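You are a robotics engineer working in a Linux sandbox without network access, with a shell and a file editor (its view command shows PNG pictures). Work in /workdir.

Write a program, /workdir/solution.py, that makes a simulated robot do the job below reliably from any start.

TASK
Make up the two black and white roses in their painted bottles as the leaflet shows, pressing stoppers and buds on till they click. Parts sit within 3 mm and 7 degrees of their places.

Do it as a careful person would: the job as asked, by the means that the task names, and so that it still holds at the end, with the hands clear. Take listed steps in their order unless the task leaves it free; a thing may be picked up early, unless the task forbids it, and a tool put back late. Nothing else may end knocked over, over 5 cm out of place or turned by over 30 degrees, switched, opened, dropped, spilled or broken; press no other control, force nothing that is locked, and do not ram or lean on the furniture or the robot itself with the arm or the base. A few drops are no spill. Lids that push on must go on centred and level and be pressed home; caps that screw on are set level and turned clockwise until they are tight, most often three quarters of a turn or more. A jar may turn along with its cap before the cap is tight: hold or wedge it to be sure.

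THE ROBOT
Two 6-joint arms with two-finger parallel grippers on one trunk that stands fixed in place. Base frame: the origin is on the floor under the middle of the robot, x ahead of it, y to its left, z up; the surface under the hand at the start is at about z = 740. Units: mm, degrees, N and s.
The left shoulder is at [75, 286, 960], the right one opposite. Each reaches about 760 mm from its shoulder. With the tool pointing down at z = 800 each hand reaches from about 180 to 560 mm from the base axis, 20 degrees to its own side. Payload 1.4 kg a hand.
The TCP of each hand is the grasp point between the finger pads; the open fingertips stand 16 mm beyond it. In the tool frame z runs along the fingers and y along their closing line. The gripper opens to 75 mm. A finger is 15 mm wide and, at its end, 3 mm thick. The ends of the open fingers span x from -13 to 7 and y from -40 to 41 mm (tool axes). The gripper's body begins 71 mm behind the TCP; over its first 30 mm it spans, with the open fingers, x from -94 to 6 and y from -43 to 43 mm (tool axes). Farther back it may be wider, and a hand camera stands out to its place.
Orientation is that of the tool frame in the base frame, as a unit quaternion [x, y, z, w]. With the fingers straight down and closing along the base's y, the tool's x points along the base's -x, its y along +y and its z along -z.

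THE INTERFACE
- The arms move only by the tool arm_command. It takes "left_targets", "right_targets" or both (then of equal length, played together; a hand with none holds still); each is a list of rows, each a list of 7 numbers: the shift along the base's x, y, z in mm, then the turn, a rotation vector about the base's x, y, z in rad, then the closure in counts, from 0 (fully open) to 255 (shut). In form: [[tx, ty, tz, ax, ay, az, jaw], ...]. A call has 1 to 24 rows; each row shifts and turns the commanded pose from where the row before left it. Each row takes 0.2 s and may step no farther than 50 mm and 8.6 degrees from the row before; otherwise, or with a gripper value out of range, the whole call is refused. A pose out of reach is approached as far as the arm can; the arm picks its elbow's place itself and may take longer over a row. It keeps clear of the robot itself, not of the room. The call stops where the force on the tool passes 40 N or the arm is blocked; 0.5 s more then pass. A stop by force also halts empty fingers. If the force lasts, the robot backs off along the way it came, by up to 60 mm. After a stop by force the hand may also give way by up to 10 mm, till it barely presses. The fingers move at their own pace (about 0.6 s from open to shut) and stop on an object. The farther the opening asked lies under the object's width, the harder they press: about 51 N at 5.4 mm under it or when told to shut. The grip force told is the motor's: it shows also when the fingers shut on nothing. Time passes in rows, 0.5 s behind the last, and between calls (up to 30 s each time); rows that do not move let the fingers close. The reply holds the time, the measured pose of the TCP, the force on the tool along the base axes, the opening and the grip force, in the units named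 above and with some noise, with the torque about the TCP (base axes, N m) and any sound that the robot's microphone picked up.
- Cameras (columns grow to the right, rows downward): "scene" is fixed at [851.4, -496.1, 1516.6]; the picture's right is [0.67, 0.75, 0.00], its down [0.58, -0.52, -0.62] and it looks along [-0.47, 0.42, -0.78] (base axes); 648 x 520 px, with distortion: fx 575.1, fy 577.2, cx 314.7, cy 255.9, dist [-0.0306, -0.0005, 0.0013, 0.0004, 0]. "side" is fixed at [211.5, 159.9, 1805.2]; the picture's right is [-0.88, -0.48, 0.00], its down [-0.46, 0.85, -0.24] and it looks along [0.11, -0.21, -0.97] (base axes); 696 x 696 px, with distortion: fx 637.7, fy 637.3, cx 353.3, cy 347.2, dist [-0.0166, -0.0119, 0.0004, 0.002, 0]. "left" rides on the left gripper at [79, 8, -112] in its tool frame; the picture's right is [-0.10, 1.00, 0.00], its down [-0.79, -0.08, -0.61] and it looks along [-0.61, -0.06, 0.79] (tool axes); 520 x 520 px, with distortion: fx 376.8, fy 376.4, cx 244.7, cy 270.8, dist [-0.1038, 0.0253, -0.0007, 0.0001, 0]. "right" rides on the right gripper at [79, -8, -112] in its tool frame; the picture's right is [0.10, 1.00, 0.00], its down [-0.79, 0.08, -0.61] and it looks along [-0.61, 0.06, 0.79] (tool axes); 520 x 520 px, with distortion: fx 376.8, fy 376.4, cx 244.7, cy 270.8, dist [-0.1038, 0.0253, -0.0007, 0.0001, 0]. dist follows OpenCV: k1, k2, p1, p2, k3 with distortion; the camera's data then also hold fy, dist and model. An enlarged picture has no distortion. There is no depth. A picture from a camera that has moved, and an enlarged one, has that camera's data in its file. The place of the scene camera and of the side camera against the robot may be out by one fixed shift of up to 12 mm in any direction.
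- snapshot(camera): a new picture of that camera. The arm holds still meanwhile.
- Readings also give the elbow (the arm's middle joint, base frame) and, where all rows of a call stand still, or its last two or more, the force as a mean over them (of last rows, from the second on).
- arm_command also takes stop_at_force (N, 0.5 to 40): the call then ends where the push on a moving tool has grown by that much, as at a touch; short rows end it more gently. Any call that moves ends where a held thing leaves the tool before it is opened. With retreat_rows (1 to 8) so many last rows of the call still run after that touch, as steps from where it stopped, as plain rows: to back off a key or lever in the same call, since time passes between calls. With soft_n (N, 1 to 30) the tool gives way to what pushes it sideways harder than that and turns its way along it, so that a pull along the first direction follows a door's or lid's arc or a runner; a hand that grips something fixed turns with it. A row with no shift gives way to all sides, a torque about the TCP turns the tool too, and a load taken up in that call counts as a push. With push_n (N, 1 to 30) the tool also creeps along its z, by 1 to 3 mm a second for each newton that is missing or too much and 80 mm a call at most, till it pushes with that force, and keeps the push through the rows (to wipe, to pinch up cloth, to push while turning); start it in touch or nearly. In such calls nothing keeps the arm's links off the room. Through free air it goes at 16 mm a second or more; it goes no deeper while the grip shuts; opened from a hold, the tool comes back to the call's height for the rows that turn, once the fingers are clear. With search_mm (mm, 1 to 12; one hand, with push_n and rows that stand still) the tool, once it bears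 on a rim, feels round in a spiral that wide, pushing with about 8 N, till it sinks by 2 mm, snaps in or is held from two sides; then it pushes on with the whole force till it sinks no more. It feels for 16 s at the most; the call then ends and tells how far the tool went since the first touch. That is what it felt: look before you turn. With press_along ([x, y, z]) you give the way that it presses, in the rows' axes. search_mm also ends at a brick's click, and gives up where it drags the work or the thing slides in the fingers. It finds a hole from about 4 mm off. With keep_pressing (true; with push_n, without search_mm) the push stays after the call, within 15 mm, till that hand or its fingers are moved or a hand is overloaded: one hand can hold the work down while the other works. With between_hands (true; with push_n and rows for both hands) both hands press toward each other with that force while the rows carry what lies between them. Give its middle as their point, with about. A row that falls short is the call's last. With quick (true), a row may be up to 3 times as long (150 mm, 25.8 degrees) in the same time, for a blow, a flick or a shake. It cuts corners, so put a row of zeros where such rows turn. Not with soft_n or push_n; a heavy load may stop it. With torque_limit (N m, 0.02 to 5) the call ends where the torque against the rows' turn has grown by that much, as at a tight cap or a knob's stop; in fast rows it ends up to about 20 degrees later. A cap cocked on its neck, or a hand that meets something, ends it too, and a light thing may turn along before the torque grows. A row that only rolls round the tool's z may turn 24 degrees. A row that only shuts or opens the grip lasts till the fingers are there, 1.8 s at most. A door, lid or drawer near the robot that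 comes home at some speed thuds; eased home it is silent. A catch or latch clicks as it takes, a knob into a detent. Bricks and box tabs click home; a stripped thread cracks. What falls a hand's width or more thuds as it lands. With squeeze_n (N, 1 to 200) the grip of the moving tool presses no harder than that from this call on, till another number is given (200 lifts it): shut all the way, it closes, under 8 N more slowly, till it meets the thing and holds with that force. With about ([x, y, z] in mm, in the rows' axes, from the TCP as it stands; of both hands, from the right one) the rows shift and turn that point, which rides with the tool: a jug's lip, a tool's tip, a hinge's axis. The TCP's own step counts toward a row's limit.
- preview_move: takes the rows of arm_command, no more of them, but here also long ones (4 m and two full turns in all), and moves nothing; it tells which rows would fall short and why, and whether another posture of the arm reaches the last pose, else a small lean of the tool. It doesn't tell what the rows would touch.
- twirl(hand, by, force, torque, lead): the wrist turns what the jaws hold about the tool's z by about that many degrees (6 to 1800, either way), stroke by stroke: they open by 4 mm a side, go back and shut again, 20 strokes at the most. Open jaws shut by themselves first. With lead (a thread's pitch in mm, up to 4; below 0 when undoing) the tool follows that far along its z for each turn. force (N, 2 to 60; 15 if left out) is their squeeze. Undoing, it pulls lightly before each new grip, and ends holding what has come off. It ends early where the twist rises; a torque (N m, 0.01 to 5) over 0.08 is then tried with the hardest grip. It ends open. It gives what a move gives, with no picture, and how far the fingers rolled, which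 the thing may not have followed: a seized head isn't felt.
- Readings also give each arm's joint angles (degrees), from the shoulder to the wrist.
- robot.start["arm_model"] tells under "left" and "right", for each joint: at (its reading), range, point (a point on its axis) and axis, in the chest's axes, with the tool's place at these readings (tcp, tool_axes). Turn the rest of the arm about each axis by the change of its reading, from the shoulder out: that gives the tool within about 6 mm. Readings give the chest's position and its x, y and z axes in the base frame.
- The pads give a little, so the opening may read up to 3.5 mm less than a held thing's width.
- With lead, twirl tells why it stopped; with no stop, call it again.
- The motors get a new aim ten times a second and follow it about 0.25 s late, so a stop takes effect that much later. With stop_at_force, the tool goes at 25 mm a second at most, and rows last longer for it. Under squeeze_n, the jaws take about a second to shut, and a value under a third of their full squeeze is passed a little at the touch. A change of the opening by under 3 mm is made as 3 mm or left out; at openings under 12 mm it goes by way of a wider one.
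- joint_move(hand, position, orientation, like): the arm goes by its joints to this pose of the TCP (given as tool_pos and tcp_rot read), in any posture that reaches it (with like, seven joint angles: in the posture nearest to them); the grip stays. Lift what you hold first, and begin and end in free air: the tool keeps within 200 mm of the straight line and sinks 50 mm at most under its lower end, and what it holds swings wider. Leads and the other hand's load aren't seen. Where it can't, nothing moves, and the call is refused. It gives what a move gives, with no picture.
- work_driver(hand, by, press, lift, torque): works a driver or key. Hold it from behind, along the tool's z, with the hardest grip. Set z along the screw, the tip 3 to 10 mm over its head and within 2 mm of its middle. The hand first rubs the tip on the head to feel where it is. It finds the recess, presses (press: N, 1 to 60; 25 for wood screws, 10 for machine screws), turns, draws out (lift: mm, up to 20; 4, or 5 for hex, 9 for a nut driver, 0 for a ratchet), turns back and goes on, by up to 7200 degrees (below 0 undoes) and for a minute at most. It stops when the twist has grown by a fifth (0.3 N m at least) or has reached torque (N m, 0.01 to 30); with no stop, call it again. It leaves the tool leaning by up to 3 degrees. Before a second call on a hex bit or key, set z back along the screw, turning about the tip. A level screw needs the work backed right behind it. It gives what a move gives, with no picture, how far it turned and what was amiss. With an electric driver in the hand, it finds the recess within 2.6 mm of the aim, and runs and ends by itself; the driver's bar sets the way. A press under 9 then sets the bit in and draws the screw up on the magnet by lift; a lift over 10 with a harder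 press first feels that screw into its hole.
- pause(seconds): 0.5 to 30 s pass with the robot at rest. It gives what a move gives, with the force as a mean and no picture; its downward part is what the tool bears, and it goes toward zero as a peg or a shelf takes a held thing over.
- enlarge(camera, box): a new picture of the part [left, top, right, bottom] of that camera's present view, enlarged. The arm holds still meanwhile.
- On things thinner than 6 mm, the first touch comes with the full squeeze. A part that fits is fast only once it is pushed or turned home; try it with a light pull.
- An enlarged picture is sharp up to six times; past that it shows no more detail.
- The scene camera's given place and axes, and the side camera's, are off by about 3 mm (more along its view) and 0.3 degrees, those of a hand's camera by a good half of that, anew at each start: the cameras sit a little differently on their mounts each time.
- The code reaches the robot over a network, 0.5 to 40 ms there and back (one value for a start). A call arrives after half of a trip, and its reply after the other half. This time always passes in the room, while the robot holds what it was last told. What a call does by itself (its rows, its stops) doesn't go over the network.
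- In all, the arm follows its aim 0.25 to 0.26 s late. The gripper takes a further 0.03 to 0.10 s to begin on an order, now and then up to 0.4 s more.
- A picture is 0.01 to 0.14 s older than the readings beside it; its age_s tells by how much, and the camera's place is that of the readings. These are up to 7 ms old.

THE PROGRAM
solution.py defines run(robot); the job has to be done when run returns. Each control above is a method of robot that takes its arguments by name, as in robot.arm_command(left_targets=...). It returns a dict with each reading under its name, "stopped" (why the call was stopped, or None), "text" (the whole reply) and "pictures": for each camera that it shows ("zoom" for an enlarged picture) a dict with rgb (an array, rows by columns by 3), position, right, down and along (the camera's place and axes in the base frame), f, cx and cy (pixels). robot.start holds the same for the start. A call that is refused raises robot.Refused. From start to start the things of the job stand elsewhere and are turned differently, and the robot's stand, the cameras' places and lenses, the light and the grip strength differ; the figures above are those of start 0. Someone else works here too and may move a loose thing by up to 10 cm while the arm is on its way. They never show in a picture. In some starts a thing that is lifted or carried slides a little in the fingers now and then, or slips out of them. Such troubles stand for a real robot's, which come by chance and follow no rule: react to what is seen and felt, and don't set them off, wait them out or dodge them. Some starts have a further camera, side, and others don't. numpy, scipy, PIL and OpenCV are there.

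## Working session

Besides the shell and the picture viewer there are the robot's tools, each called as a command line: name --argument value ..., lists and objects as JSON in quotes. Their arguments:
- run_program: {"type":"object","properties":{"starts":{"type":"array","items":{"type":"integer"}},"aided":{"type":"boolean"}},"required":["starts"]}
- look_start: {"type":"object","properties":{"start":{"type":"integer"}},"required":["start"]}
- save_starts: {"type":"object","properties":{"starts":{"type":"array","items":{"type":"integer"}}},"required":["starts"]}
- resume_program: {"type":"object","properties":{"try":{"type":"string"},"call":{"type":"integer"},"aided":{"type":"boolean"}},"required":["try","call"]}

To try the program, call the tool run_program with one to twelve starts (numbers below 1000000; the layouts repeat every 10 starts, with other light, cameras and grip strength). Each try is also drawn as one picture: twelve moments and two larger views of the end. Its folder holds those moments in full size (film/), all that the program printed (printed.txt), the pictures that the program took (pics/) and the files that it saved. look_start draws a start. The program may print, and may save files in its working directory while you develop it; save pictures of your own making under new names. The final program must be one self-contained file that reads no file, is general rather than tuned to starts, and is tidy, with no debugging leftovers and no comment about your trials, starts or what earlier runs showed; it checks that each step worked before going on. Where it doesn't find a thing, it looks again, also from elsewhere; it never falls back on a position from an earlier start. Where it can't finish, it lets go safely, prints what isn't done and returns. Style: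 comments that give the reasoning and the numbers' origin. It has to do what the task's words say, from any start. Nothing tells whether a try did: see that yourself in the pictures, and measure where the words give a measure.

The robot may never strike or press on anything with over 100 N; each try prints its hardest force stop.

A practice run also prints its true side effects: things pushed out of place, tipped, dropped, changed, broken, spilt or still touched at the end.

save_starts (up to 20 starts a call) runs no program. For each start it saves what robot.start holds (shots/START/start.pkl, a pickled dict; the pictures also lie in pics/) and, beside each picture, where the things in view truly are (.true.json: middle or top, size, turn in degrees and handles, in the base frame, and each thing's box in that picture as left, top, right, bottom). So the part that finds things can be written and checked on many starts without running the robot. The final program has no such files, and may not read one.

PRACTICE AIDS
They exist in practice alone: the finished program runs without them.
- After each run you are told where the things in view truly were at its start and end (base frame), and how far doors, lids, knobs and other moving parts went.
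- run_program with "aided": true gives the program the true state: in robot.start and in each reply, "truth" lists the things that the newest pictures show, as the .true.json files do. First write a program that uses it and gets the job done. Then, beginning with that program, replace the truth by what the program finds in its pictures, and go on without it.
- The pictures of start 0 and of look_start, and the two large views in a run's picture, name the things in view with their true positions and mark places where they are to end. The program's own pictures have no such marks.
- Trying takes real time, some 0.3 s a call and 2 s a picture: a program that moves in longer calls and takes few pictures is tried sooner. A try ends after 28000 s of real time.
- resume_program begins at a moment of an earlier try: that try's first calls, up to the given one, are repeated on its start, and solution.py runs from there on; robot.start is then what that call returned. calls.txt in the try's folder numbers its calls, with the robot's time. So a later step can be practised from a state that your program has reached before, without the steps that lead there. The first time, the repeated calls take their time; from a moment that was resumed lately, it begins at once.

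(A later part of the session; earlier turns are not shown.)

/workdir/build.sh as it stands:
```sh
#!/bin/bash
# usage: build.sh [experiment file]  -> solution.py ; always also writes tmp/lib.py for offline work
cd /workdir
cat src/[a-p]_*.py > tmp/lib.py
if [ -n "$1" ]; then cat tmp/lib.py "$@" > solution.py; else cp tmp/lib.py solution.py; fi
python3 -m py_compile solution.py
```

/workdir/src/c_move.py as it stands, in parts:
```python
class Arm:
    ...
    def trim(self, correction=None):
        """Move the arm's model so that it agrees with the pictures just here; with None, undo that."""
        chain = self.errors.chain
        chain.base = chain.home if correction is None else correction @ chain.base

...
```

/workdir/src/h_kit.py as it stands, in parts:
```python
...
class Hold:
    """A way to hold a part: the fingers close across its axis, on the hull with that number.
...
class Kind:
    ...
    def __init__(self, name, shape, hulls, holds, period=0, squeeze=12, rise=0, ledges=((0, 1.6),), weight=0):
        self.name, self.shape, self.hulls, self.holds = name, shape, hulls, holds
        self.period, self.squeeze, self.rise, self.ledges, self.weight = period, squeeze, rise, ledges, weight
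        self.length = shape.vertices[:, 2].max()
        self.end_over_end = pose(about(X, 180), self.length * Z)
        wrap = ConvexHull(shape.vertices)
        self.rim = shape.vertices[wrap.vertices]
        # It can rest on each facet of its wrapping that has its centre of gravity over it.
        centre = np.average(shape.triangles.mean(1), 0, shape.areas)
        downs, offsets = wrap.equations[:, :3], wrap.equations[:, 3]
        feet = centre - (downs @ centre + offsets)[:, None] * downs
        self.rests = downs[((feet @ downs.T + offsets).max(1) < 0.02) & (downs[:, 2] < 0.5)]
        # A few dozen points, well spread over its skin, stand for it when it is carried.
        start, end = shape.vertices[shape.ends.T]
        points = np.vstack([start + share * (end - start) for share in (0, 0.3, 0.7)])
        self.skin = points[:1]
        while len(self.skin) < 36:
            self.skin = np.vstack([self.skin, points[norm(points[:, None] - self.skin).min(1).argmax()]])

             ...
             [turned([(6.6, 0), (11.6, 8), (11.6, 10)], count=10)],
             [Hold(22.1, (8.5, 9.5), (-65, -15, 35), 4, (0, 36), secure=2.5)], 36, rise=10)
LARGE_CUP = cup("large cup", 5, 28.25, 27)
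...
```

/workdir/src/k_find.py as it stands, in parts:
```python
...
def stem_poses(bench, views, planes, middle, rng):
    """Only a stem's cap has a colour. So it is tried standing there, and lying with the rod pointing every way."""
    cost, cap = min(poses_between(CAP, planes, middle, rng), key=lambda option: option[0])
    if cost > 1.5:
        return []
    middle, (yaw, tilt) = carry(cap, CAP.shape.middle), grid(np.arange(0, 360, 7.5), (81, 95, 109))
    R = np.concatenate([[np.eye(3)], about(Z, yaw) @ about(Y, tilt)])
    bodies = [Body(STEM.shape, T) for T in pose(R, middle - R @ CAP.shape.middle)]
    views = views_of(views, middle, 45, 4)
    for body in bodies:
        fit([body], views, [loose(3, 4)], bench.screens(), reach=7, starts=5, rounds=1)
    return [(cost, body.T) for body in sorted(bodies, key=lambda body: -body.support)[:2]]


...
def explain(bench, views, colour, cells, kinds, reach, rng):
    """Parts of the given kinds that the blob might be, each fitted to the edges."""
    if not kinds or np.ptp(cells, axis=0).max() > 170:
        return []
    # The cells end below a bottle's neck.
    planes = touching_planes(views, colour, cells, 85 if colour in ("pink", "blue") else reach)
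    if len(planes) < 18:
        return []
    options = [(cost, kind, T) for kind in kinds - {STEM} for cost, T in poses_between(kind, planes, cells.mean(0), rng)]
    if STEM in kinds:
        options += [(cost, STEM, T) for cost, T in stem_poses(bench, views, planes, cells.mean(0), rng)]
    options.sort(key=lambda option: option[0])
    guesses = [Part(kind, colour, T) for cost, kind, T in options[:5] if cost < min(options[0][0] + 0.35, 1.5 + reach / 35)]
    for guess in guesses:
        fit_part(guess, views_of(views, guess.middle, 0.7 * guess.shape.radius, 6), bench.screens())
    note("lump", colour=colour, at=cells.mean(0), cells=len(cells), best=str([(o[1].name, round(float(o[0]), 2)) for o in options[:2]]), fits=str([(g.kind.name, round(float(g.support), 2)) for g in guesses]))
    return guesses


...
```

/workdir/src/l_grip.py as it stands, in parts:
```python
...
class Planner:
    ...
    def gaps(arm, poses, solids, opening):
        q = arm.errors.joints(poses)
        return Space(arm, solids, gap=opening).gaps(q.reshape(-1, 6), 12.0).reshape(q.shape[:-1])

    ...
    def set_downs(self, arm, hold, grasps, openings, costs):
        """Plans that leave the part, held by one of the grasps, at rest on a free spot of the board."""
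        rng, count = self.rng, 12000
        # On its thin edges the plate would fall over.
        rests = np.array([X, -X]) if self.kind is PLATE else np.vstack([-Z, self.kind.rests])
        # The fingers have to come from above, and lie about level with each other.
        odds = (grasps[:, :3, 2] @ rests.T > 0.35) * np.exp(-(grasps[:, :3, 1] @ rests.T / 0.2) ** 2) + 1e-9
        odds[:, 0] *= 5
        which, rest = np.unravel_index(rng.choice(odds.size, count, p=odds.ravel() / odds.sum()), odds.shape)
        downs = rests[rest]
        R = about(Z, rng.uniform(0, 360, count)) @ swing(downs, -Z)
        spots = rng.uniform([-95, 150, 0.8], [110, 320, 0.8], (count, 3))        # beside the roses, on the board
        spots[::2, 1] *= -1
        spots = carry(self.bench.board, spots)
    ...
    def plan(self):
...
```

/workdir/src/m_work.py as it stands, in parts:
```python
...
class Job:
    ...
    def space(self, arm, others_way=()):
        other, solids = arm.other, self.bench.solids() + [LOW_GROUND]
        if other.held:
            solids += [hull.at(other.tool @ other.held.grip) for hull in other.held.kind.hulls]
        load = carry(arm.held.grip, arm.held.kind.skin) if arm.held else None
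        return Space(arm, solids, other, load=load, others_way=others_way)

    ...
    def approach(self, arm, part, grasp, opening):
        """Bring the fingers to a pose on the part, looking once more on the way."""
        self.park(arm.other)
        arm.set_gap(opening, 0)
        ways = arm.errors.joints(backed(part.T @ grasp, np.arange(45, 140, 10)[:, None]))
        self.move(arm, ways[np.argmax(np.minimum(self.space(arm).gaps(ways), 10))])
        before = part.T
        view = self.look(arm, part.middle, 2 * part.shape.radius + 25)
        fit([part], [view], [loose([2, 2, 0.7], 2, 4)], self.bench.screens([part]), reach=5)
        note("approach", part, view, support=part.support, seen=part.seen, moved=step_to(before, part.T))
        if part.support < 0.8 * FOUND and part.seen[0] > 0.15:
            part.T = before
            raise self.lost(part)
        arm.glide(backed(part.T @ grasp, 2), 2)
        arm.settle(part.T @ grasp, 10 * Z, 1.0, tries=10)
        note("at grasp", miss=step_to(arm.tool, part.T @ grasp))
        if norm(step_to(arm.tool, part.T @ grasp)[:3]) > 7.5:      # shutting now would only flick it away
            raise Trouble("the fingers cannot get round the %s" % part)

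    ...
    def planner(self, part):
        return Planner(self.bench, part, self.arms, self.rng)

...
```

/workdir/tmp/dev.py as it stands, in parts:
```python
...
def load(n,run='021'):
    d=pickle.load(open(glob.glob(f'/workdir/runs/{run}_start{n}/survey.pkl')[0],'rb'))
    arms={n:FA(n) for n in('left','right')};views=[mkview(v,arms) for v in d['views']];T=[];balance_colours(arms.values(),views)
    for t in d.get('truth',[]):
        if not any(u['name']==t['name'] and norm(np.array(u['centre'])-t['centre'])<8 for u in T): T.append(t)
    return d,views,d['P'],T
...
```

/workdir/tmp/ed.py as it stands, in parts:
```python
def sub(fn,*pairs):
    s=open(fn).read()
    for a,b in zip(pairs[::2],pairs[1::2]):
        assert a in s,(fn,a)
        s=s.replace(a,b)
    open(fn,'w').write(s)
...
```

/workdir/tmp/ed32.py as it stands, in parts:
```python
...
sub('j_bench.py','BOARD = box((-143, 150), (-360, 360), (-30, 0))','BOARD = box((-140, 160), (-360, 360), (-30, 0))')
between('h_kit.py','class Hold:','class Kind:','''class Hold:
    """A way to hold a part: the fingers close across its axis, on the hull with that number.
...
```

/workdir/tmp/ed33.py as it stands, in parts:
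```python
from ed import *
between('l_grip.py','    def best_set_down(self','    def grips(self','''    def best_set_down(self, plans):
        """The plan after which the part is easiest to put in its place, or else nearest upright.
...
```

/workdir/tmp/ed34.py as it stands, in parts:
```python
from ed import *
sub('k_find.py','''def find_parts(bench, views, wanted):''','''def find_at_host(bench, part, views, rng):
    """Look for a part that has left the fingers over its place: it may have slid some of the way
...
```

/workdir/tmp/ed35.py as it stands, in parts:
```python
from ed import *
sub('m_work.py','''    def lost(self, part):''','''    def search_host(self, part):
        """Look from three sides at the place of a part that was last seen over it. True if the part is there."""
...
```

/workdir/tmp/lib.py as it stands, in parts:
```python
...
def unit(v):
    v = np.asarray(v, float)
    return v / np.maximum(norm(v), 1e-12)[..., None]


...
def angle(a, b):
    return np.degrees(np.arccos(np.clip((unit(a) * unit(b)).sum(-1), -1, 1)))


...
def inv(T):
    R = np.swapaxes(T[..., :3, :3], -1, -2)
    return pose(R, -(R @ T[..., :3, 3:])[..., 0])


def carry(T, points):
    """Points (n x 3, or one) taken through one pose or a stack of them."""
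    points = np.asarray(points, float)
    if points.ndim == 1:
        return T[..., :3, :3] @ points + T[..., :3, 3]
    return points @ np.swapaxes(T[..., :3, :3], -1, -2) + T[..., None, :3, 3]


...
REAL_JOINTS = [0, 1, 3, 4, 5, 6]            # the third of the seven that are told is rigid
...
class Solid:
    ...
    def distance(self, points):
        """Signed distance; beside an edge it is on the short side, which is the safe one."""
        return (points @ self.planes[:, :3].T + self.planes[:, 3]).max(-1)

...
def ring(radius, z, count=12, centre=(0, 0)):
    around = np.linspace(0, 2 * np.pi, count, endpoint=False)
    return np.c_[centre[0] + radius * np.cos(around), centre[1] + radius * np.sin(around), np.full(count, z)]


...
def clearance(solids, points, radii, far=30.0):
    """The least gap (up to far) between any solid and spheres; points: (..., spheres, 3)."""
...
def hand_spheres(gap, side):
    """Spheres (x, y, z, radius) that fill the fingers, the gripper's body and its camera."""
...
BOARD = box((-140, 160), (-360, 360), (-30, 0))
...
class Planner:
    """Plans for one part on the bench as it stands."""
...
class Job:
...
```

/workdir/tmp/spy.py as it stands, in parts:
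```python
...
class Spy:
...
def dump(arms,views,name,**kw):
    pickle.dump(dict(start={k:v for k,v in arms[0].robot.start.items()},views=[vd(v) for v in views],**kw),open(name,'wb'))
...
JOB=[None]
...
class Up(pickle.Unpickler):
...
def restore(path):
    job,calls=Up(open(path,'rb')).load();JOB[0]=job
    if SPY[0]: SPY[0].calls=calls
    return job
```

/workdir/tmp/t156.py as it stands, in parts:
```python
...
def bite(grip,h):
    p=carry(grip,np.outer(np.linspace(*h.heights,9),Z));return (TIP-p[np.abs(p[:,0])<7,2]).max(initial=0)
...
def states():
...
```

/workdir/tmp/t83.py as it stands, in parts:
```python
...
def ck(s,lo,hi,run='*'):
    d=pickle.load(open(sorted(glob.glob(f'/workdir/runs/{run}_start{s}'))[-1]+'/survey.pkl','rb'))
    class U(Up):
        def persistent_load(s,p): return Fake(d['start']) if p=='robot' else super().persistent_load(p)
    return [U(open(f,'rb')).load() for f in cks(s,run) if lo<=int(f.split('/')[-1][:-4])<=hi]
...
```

```bash
cd /workdir; cat > tmp/ed36.py <<'E'
from ed import *
sub('k_find.py','''for g in guesses]))
    return guesses
''','''for g in guesses]))
    return [guess for guess in guesses if bench.leaflet.distance(guess.middle) > 0]      # the parts are printed on it too
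''',
'''So it is tried standing there, and lying with the rod pointing every way."""''','''So it is tried standing there, and leaning or lying every way."""''',
'(81, 95, 109))','(8, 17, 81, 95, 109))')
sub('m_work.py','np.minimum(self.space(arm).gaps(ways), 10)','np.minimum(self.space(arm).gaps(ways), 16)')
sub('l_grip.py','''        # The fingers have to come from above''','''        if self.part.T[2, 2] < -0.5 and hold.secure:
            # No hand can turn it over all the way. Left on the edge of its rim, it falls the rest of it.
            rests = np.vstack([rests, ring(1, 0, 20)])
        # The fingers have to come from above''')
E
cd src; PYTHONPATH=../tmp python3 ../tmp/ed36.py; cd ..; ./build.sh tmp/spy.py tmp/e11.py; cd tmp; cat > t161.py <<'E'
from t156 import *
def show(job,p):
    t=time.time();P=job.planner(p)
    try:
        pl=P.plan();pk=p.T@pl.grasp;hand=hand_spheres(pl.opening,1)[:6];g=inv(pl.grasp)
        r='%s b%.1f c%.0f g%s lean %.0f lowest %.1f -> t%.0f lean %.0f'%(pl.arm.name,bite(g,pl.hold),pl.cost,P.graze,angle(pk[:3,2],-Z),clearance(P.floors,carry(pk,hand[:,:3])[None],hand[:,3])[0],angle(pl.goal[:3,2],Z),angle((pl.goal@pl.grasp)[:3,2],-Z))
    except Trouble: r='FAIL'
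    print(p,p.middle,'t%.0f'%angle(p.T[:3,2],Z),r,'%.0fs'%(time.time()-t),flush=True)
if sys.argv[1]=='0':
  for job,c in ck(158,700,3000,'031')[:2]:
    p=next(p for p in job.bench.parts if not p.done)
    for a in job.arms: a.trim()
    if p.T is not None: print(c);show(job,p)
rng=np.random.default_rng(int(sys.argv[1]));S=[s for s in states() if 'bud' not in s[3]]
for i in rng.permutation(len(S)):
    run,s,c,name,tilt,n=S[i]
    if tilt>10: continue
    (job,_),=ck(s,c,c,run);p=next(p for p in job.bench.parts if not p.done)
    for a in job.arms: a.trim()
    p.T=p.T@p.kind.end_over_end;show(job,p)
E
(timeout 200 python3 t161.py 0 > o0.txt 2>&1 &); timeout 200 python3 t161.py 1 > o1.txt 2>&1; sleep 2; cat o0.txt o1.txt | cut -c1-150
```

```text
754
green calyx [373. 212. 754.] t180 FAIL 13s
777
green calyx [373. 212. 754.] t180 FAIL 12s
black large cup [384. 251. 762.] t180 left b2.4 c101 g0.0 lean 32 lowest 0.4 -> t90 lean 58 4s
green calyx [ 350. -284.  753.] t179 FAIL 12s
green calyx [454. 129. 754.] t180 FAIL 13s
black medium cup [296. 106. 763.] t179 right b2.9 c89 g1.5 lean 47 lowest 0.5 -> t90 lean 43 4s
green calyx [ 522. -403.  744.] t179 FAIL 13s
black large cup [504. 337. 762.] t179 left b5.1 c74 g3.0 lean 47 lowest -2.2 -> t90 lean 43 3s
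white large cup [ 435. -196.  764.] t178 left b2.3 c349 g0.0 lean 48 lowest 1.7 -> t90 lean 45 3s
white medium cup [ 482. -168.  764.] t178 left b3.6 c96 g1.5 lean 49 lowest -0.3 -> t90 lean 43 4s
white medium cup [572. -55. 761.] t177 right b1.0 c387 g0.0 lean 30 lowest -0.0 -> t90 lean 57 5s
white small cup [ 521. -164.  764.] t177 FAIL 4s
green calyx [495. 153. 755.] t180 FAIL 11s
green calyx [337. -89. 754.] t179 FAIL 3s
white medium cup [ 639. -272.  754.] t177 FAIL 10s
green calyx [267. 133. 745.] t179 FAIL 16s
black small cup [252.  91. 754.] t173 FAIL 21s
white small cup [ 497. -409.  755.] t179 FAIL 5s
black large cup [383. 250. 761.] t179 right b2.4 c88 g0.0 lean 49 lowest -0.3 -> t90 lean 42 4s
white large cup [ 415. -245.  764.] t176 right b3.8 c110 g0.0 lean 49 lowest 0.5 -> t90 lean 44 3s
green calyx [ 289. -124.  754.] t179 FAIL 4s
white small cup [ 573. -409.  753.] t176 FAIL 14s
white large cup [ 494. -164.  763.] t177 right b5.2 c342 g3.0 lean 49 lowest -3.2 -> t90 lean 44 4s
white medium cup [ 639. -271.  754.] t176 FAIL 12s
white large cup [ 437. -196.  763.] t178 left b3.4 c71 g1.5 lean 47 lowest -0.0 -> t90 lean 44 4s
white large cup [ 494. -164.  763.] t177 right b5.2 c342 g3.0 lean 49 lowest -3.2 -> t90 lean 44 4s
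white large cup [ 435. -197.  763.] t179 left b1.0 c122 g0.0 lean 49 lowest 1.4 -> t90 lean 43 4s
black small cup [252.  92. 754.] t172 FAIL 19s
green calyx [ 400. -282.  754.] t180 FAIL 13s
green calyx [ 323. -171.  754.] t180 FAIL 14s
green calyx [437. 298. 755.] t179 FAIL 3s
black small cup [269.  84. 754.] t169 right b1.5 c119 g0.0 lean 46 lowest -1.3 -> t90 lean 38 3s
black small cup [412. 142. 762.] t179 FAIL 6s
white small cup [ 373. -161.  764.] t179 right b4.6 c332 g0.0 lean 51 lowest 1.5 -> t90 lean 40 2s
black small cup [269.  84. 754.] t168 FAIL 6s
black large cup [421. 209. 762.] t179 left b2.9 c69 g1.5 lean 48 lowest -1.1 -> t90 lean 42 6s
black large cup [356. 299. 760.] t180 left b0.8 c374 g0.0 lean 47 lowest -0.8 -> t90 lean 44 2s
green calyx [366. 118. 754.] t179 FAIL 19s
white small cup [ 486. -144.  764.] t178 FAIL 4s
white small cup [ 520. -164.  763.] t179 FAIL 4s
white large cup [ 357. -284.  763.] t179 left b1.7 c110 g0.0 lean 47 lowest 2.1 -> t90 lean 44 3s
green calyx [339. -89. 754.] t179 FAIL 3s
green calyx [ 405. -300.  753.] t179 FAIL 12s
white small cup [ 375. -162.  763.] t180 right b4.5 c80 g0.0 lean 38 lowest 0.9 -> t90 lean 52 3s
white large cup [ 461. -288.  762.] t178 FAIL 4s
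green calyx [ 289. -124.  754.] t179 FAIL 4s
black large cup [368. 339. 762.] t180 left b1.5 c402 g0.0 lean 42 lowest 0.5 -> t90 lean 48 2s
black large cup [319.  67. 754.] t178 right b2.1 c100 g3.0 lean 33 lowest -3.6 -> t90 lean 56 6s
green calyx [325. 197. 754.] t180 FAIL 3s
green calyx [ 289. -124.  754.] t179 FAIL 3s
green calyx [ 288. -125.  754.] t179 FAIL 3s
white large cup [ 357. -283.  764.] t179 left b3.3 c78 g0.0 lean 48 lowest 1.4 -> t90 lean 43 3s
black small cup [252.  91. 754.] t173 FAIL 22s
```

```bash
cd /workdir; cat > tmp/ed37.py <<'E'
from ed import *
sub('h_kit.py','''        # A few dozen points''','''        # Leaning on the edge of its top, it falls toward its foot as long as the centre is on that side; half of that will do.
        self.topples = unit(ring(1, 0.5 * (self.length - centre[2]) / np.ptp(self.rim[:, 0]) * 2, 20))
        # A few dozen points''',
'''[Hold(22.1, (8.5, 9.5), (-65, -15, 35), 4, (0, 36), secure=2.5)], 36, rise=10)''',
'''[Hold(22.1, (8.5, 9.5), (-65, -15, 35), 4, (0, 36), secure=2.5),
              Hold(21, (4, 7), (-65, -15, 35), 3, (0, 36), cost=90, secure=1)], 36, rise=10)''')
sub('h_kit.py','''        # Leaning on the edge of its top, it falls toward its foot as long as the centre is on that side; half of that will do.
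        self.topples = unit(ring(1, 0.5 * (self.length - centre[2]) / np.ptp(self.rim[:, 0]) * 2, 20))
''','''        # On the edge of its top it falls over toward its foot, if it leans only half as far as would balance it.
        self.topples = unit(ring(np.ptp(self.rim[:, 0]), self.length - centre[2], 20))
''')
sub('l_grip.py','np.vstack([rests, ring(1, 0, 20)])','np.vstack([rests, self.kind.topples])')
E
cd src; PYTHONPATH=../tmp python3 ../tmp/ed37.py; cd ..; ./build.sh tmp/spy.py tmp/e11.py; cd tmp; (timeout 150 python3 t161.py 0 > o0.txt 2>&1 &); timeout 150 python3 t161.py 1 > o1.txt 2>&1; sleep 2; cat o0.txt o1.txt | cut -c1-150 | sed -E 's/black |white |green //; s/lowest //' | sort
```

```text
754
777
calyx [ 288. -125.  754.] t179 right b3.6 c433 g0.0 lean 33 1.2 -> t99 lean 49 4s
calyx [ 289. -124.  754.] t179 right b2.8 c379 g0.0 lean 29 2.1 -> t99 lean 52 3s
calyx [ 289. -124.  754.] t179 right b2.8 c379 g0.0 lean 29 2.1 -> t99 lean 52 4s
calyx [ 289. -124.  754.] t179 right b3.3 c435 g0.0 lean 31 1.4 -> t99 lean 50 4s
calyx [ 323. -171.  754.] t180 left b4.7 c211 g1.5 lean 39 0.0 -> t99 lean 42 6s
calyx [ 350. -284.  753.] t179 left b1.8 c463 g1.5 lean 42 -0.9 -> t99 lean 38 7s
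calyx [ 400. -282.  754.] t180 FAIL 6s
calyx [ 405. -300.  753.] t179 right b3.3 c445 g0.0 lean 49 0.9 -> t99 lean 33 3s
calyx [ 522. -403.  744.] t179 FAIL 5s
calyx [267. 133. 745.] t179 FAIL 8s
calyx [325. 197. 754.] t180 right b3.9 c431 g0.0 lean 49 0.9 -> t99 lean 32 5s
calyx [337. -89. 754.] t179 right b4.0 c354 g0.0 lean 35 0.6 -> t99 lean 49 6s
calyx [339. -89. 754.] t179 left b2.2 c385 g0.0 lean 47 1.0 -> t99 lean 35 4s
calyx [366. 118. 754.] t179 right b1.8 c386 g3.0 lean 50 -1.8 -> t99 lean 30 16s
calyx [373. 212. 754.] t180 right b1.6 c443 g0.0 lean 40 2.3 -> t99 lean 40 4s
calyx [373. 212. 754.] t180 right b3.6 c431 g0.0 lean 47 0.7 -> t99 lean 33 6s
calyx [437. 298. 755.] t179 left b1.0 c118 g1.5 lean 46 -0.6 -> t99 lean 36 6s
calyx [454. 129. 754.] t180 right b3.8 c443 g0.0 lean 46 0.9 -> t99 lean 34 4s
calyx [495. 153. 755.] t180 right b2.9 c224 g1.5 lean 48 -0.0 -> t99 lean 34 10s
large cup [ 357. -283.  764.] t179 right b2.7 c337 g0.0 lean 43 2.5 -> t104 lean 33 5s
large cup [ 357. -284.  763.] t179 left b1.7 c95 g0.0 lean 47 2.1 -> t104 lean 30 5s
large cup [ 415. -245.  764.] t176 right b3.2 c356 g0.0 lean 20 1.7 -> t104 lean 52 6s
large cup [ 435. -196.  764.] t178 left b2.3 c79 g0.0 lean 48 1.7 -> t104 lean 30 5s
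large cup [ 435. -197.  763.] t179 right b1.9 c97 g0.0 lean 39 1.8 -> t104 lean 37 6s
large cup [ 437. -196.  763.] t178 right b3.5 c95 g0.0 lean 43 0.6 -> t104 lean 35 3s
large cup [ 461. -288.  762.] t178 right b2.7 c357 g0.0 lean 35 0.0 -> t104 lean 42 2s
large cup [ 494. -164.  763.] t177 right b3.2 c353 g0.0 lean 34 0.6 -> t104 lean 45 2s
large cup [ 494. -164.  763.] t177 right b3.2 c353 g0.0 lean 34 0.6 -> t104 lean 45 3s
large cup [319.  67. 754.] t178 FAIL 4s
large cup [356. 299. 760.] t180 left b1.6 c405 g0.0 lean 30 -1.1 -> t104 lean 46 2s
large cup [368. 339. 762.] t180 left b4.7 c345 g1.5 lean 25 1.6 -> t104 lean 51 3s
large cup [383. 250. 761.] t179 right b2.4 c102 g0.0 lean 49 -0.3 -> t104 lean 28 6s
large cup [384. 251. 762.] t180 left b2.7 c351 g0.0 lean 22 0.4 -> t104 lean 54 4s
large cup [421. 209. 762.] t179 left b3.1 c159 g0.0 lean 33 -0.6 -> t104 lean 44 2s
large cup [504. 337. 762.] t179 left b2.7 c364 g0.0 lean 18 0.3 -> t104 lean 58 2s
medium cup [ 482. -168.  764.] t178 right b3.1 c92 g0.0 lean 33 0.9 -> t108 lean 41 5s
medium cup [ 639. -271.  754.] t176 right b3.2 c103 g0.0 lean 32 0.8 -> t108 lean 44 6s
medium cup [ 639. -272.  754.] t176 right b2.7 c201 g0.0 lean 36 0.7 -> t108 lean 41 5s
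medium cup [ 639. -272.  754.] t177 right b2.5 c348 g0.0 lean 34 0.5 -> t108 lean 41 6s
medium cup [296. 106. 763.] t179 right b5.5 c99 g0.0 lean 47 1.3 -> t108 lean 26 7s
medium cup [572. -55. 761.] t177 right b2.6 c361 g0.0 lean 25 -1.3 -> t108 lean 44 7s
small cup [ 373. -161.  764.] t179 right b3.8 c337 g0.0 lean 20 2.2 -> t113 lean 46 6s
small cup [ 375. -162.  763.] t180 left b5.2 c342 g0.0 lean 47 0.9 -> t113 lean 19 5s
small cup [ 486. -144.  764.] t178 right b3.0 c352 g0.0 lean 41 1.8 -> t113 lean 28 6s
small cup [ 497. -409.  755.] t179 right b3.5 c345 g0.0 lean 21 2.1 -> t113 lean 45 5s
small cup [ 520. -164.  763.] t179 right b2.8 c362 g0.0 lean 14 0.7 -> t113 lean 54 2s
small cup [ 521. -164.  764.] t177 right b3.1 c359 g0.0 lean 25 1.0 -> t113 lean 43 2s
small cup [ 573. -409.  753.] t176 right b3.4 c371 g0.0 lean 19 0.4 -> t113 lean 50 7s
small cup [252.  91. 754.] t173 FAIL 18s
small cup [252.  92. 754.] t172 left b0.7 c408 g0.0 lean 20 -0.9 -> t113 lean 46 10s
small cup [269.  84. 754.] t168 left b1.8 c363 g0.0 lean 16 -0.7 -> t113 lean 48 4s
small cup [269.  84. 754.] t169 left b1.7 c385 g0.0 lean 13 -1.2 -> t113 lean 53 3s
small cup [412. 142. 762.] t179 left b2.8 c358 g0.0 lean 28 0.7 -> t113 lean 40 6s
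```

```bash
cd /workdir
cat > tmp/e14.py <<'E'

MAXT=7;STOP=1
CANDS=['/workdir/runs/031_start153/ck/867.pkl','/workdir/runs/031_start158/ck/682.pkl','/workdir/runs/031_start163/ck/1213.pkl']
_run=run;_init=Job.__init__;_adv=Job.advance;DONE=[0]
def _new(self,robot):
    def off(path):
        job,_=Up(open(path,'rb')).load()
        return sum(np.abs(a.q-np.array(robot.start[a.name+'_joint angles'])[REAL_JOINTS]).sum() for a in job.arms)
    path=min(CANDS,key=off);print('resumes',path,off(path))
    self.__dict__.update(restore(path).__dict__);JOB[0]=self
def _advance(self,part):
    _adv(self,part);DONE[0]+=part.done
    if DONE[0]>=STOP: raise KeyboardInterrupt('enough')
Job.__init__=_new;Job.advance=_advance
def run(robot):
    robot=SPY[0]=Spy(robot)
    try:
        _run(robot)
        print('calls',robot.calls,'clock',robot.clock)
    except BaseException as e:
        print(type(e).__name__,e,[f.name+str(f.lineno) for f in traceback.extract_tb(e.__traceback__)],robot.calls)
    pickle.dump(robot.log,open('calls.pkl','wb'))
E
./build.sh tmp/spy.py tmp/e14.py; python3 tmp/lint.py tmp/lib.py | head; rm -rf tmp/src_032; cp -r src tmp/src_032; grep -n "^ *86[5-8]\b" runs/031_start153/calls.txt | cut -c1-100
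```

```text
unused local blue in shades
unused local names in mask
undefined note in play
undefined note in push_down
unused local tool in solids
unused local centre in turned
unused local count in turned
unused local gap in finger_solids
unused local side in finger_solids
unused local d in finger_solids
865:865 1529.3 s joint_move
866:866 1530.1 s joint_move
867:867 1532.0 s arm_command
868:868 1536.5 s arm_command
```

```bash
cd /workdir && ls && cat tmp/e14.py && wc -l src/*.py solution.py
```

```text
__pycache__
build.sh
pics
runs
shots
solution.py
src
start0
tmp
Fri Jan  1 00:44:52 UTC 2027: tidy done; run 029 = aided dev 140-151
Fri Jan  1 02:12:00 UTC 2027: run 029: 11/12 ok; 148 failed (no grip reaches calyx at 276,129,748)
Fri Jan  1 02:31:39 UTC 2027: graze/prefilter fix in l_grip; resuming 148 at 717 (solution.py = RESUME build e13!)
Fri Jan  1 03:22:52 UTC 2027: 148 resumed OK; run 031 = aided dev 150,152-159,163,165,171
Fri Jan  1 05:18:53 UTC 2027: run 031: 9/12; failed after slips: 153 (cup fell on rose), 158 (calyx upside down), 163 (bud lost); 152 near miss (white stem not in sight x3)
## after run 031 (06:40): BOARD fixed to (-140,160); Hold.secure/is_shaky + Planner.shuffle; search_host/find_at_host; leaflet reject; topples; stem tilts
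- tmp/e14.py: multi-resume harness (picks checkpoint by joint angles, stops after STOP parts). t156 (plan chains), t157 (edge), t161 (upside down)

MAXT=7;STOP=1
CANDS=['/workdir/runs/031_start153/ck/867.pkl','/workdir/runs/031_start158/ck/682.pkl','/workdir/runs/031_start163/ck/1213.pkl']
_run=run;_init=Job.__init__;_adv=Job.advance;DONE=[0]
def _new(self,robot):
    def off(path):
        job,_=Up(open(path,'rb')).load()
        return sum(np.abs(a.q-np.array(robot.start[a.name+'_joint angles'])[REAL_JOINTS]).sum() for a in job.arms)
    path=min(CANDS,key=off);print('resumes',path,off(path))
    self.__dict__.update(restore(path).__dict__);JOB[0]=self
def _advance(self,part):
    _adv(self,part);DONE[0]+=part.done
    if DONE[0]>=STOP: raise KeyboardInterrupt('enough')
Job.__init__=_new;Job.advance=_advance
def run(robot):
    robot=SPY[0]=Spy(robot)
    try:
        _run(robot)
        print('calls',robot.calls,'clock',robot.clock)
    except BaseException as e:
        print(type(e).__name__,e,[f.name+str(f.lineno) for f in traceback.extract_tb(e.__traceback__)],robot.calls)
    pickle.dump(robot.log,open('calls.pkl','wb'))
   215 src/a_geom.py
   110 src/b_arm.py
   264 src/c_move.py
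   113 src/d_solid.py
   108 src/e_plan.py
   142 src/f_calib.py
   211 src/g_fit.py
   189 src/h_kit.py
    50 src/i_survey.py
    85 src/j_bench.py
   273 src/k_find.py
    37 src/kin0.py
   237 src/l_grip.py
   600 src/m_work.py
  2692 solution.py
  5326 total
```

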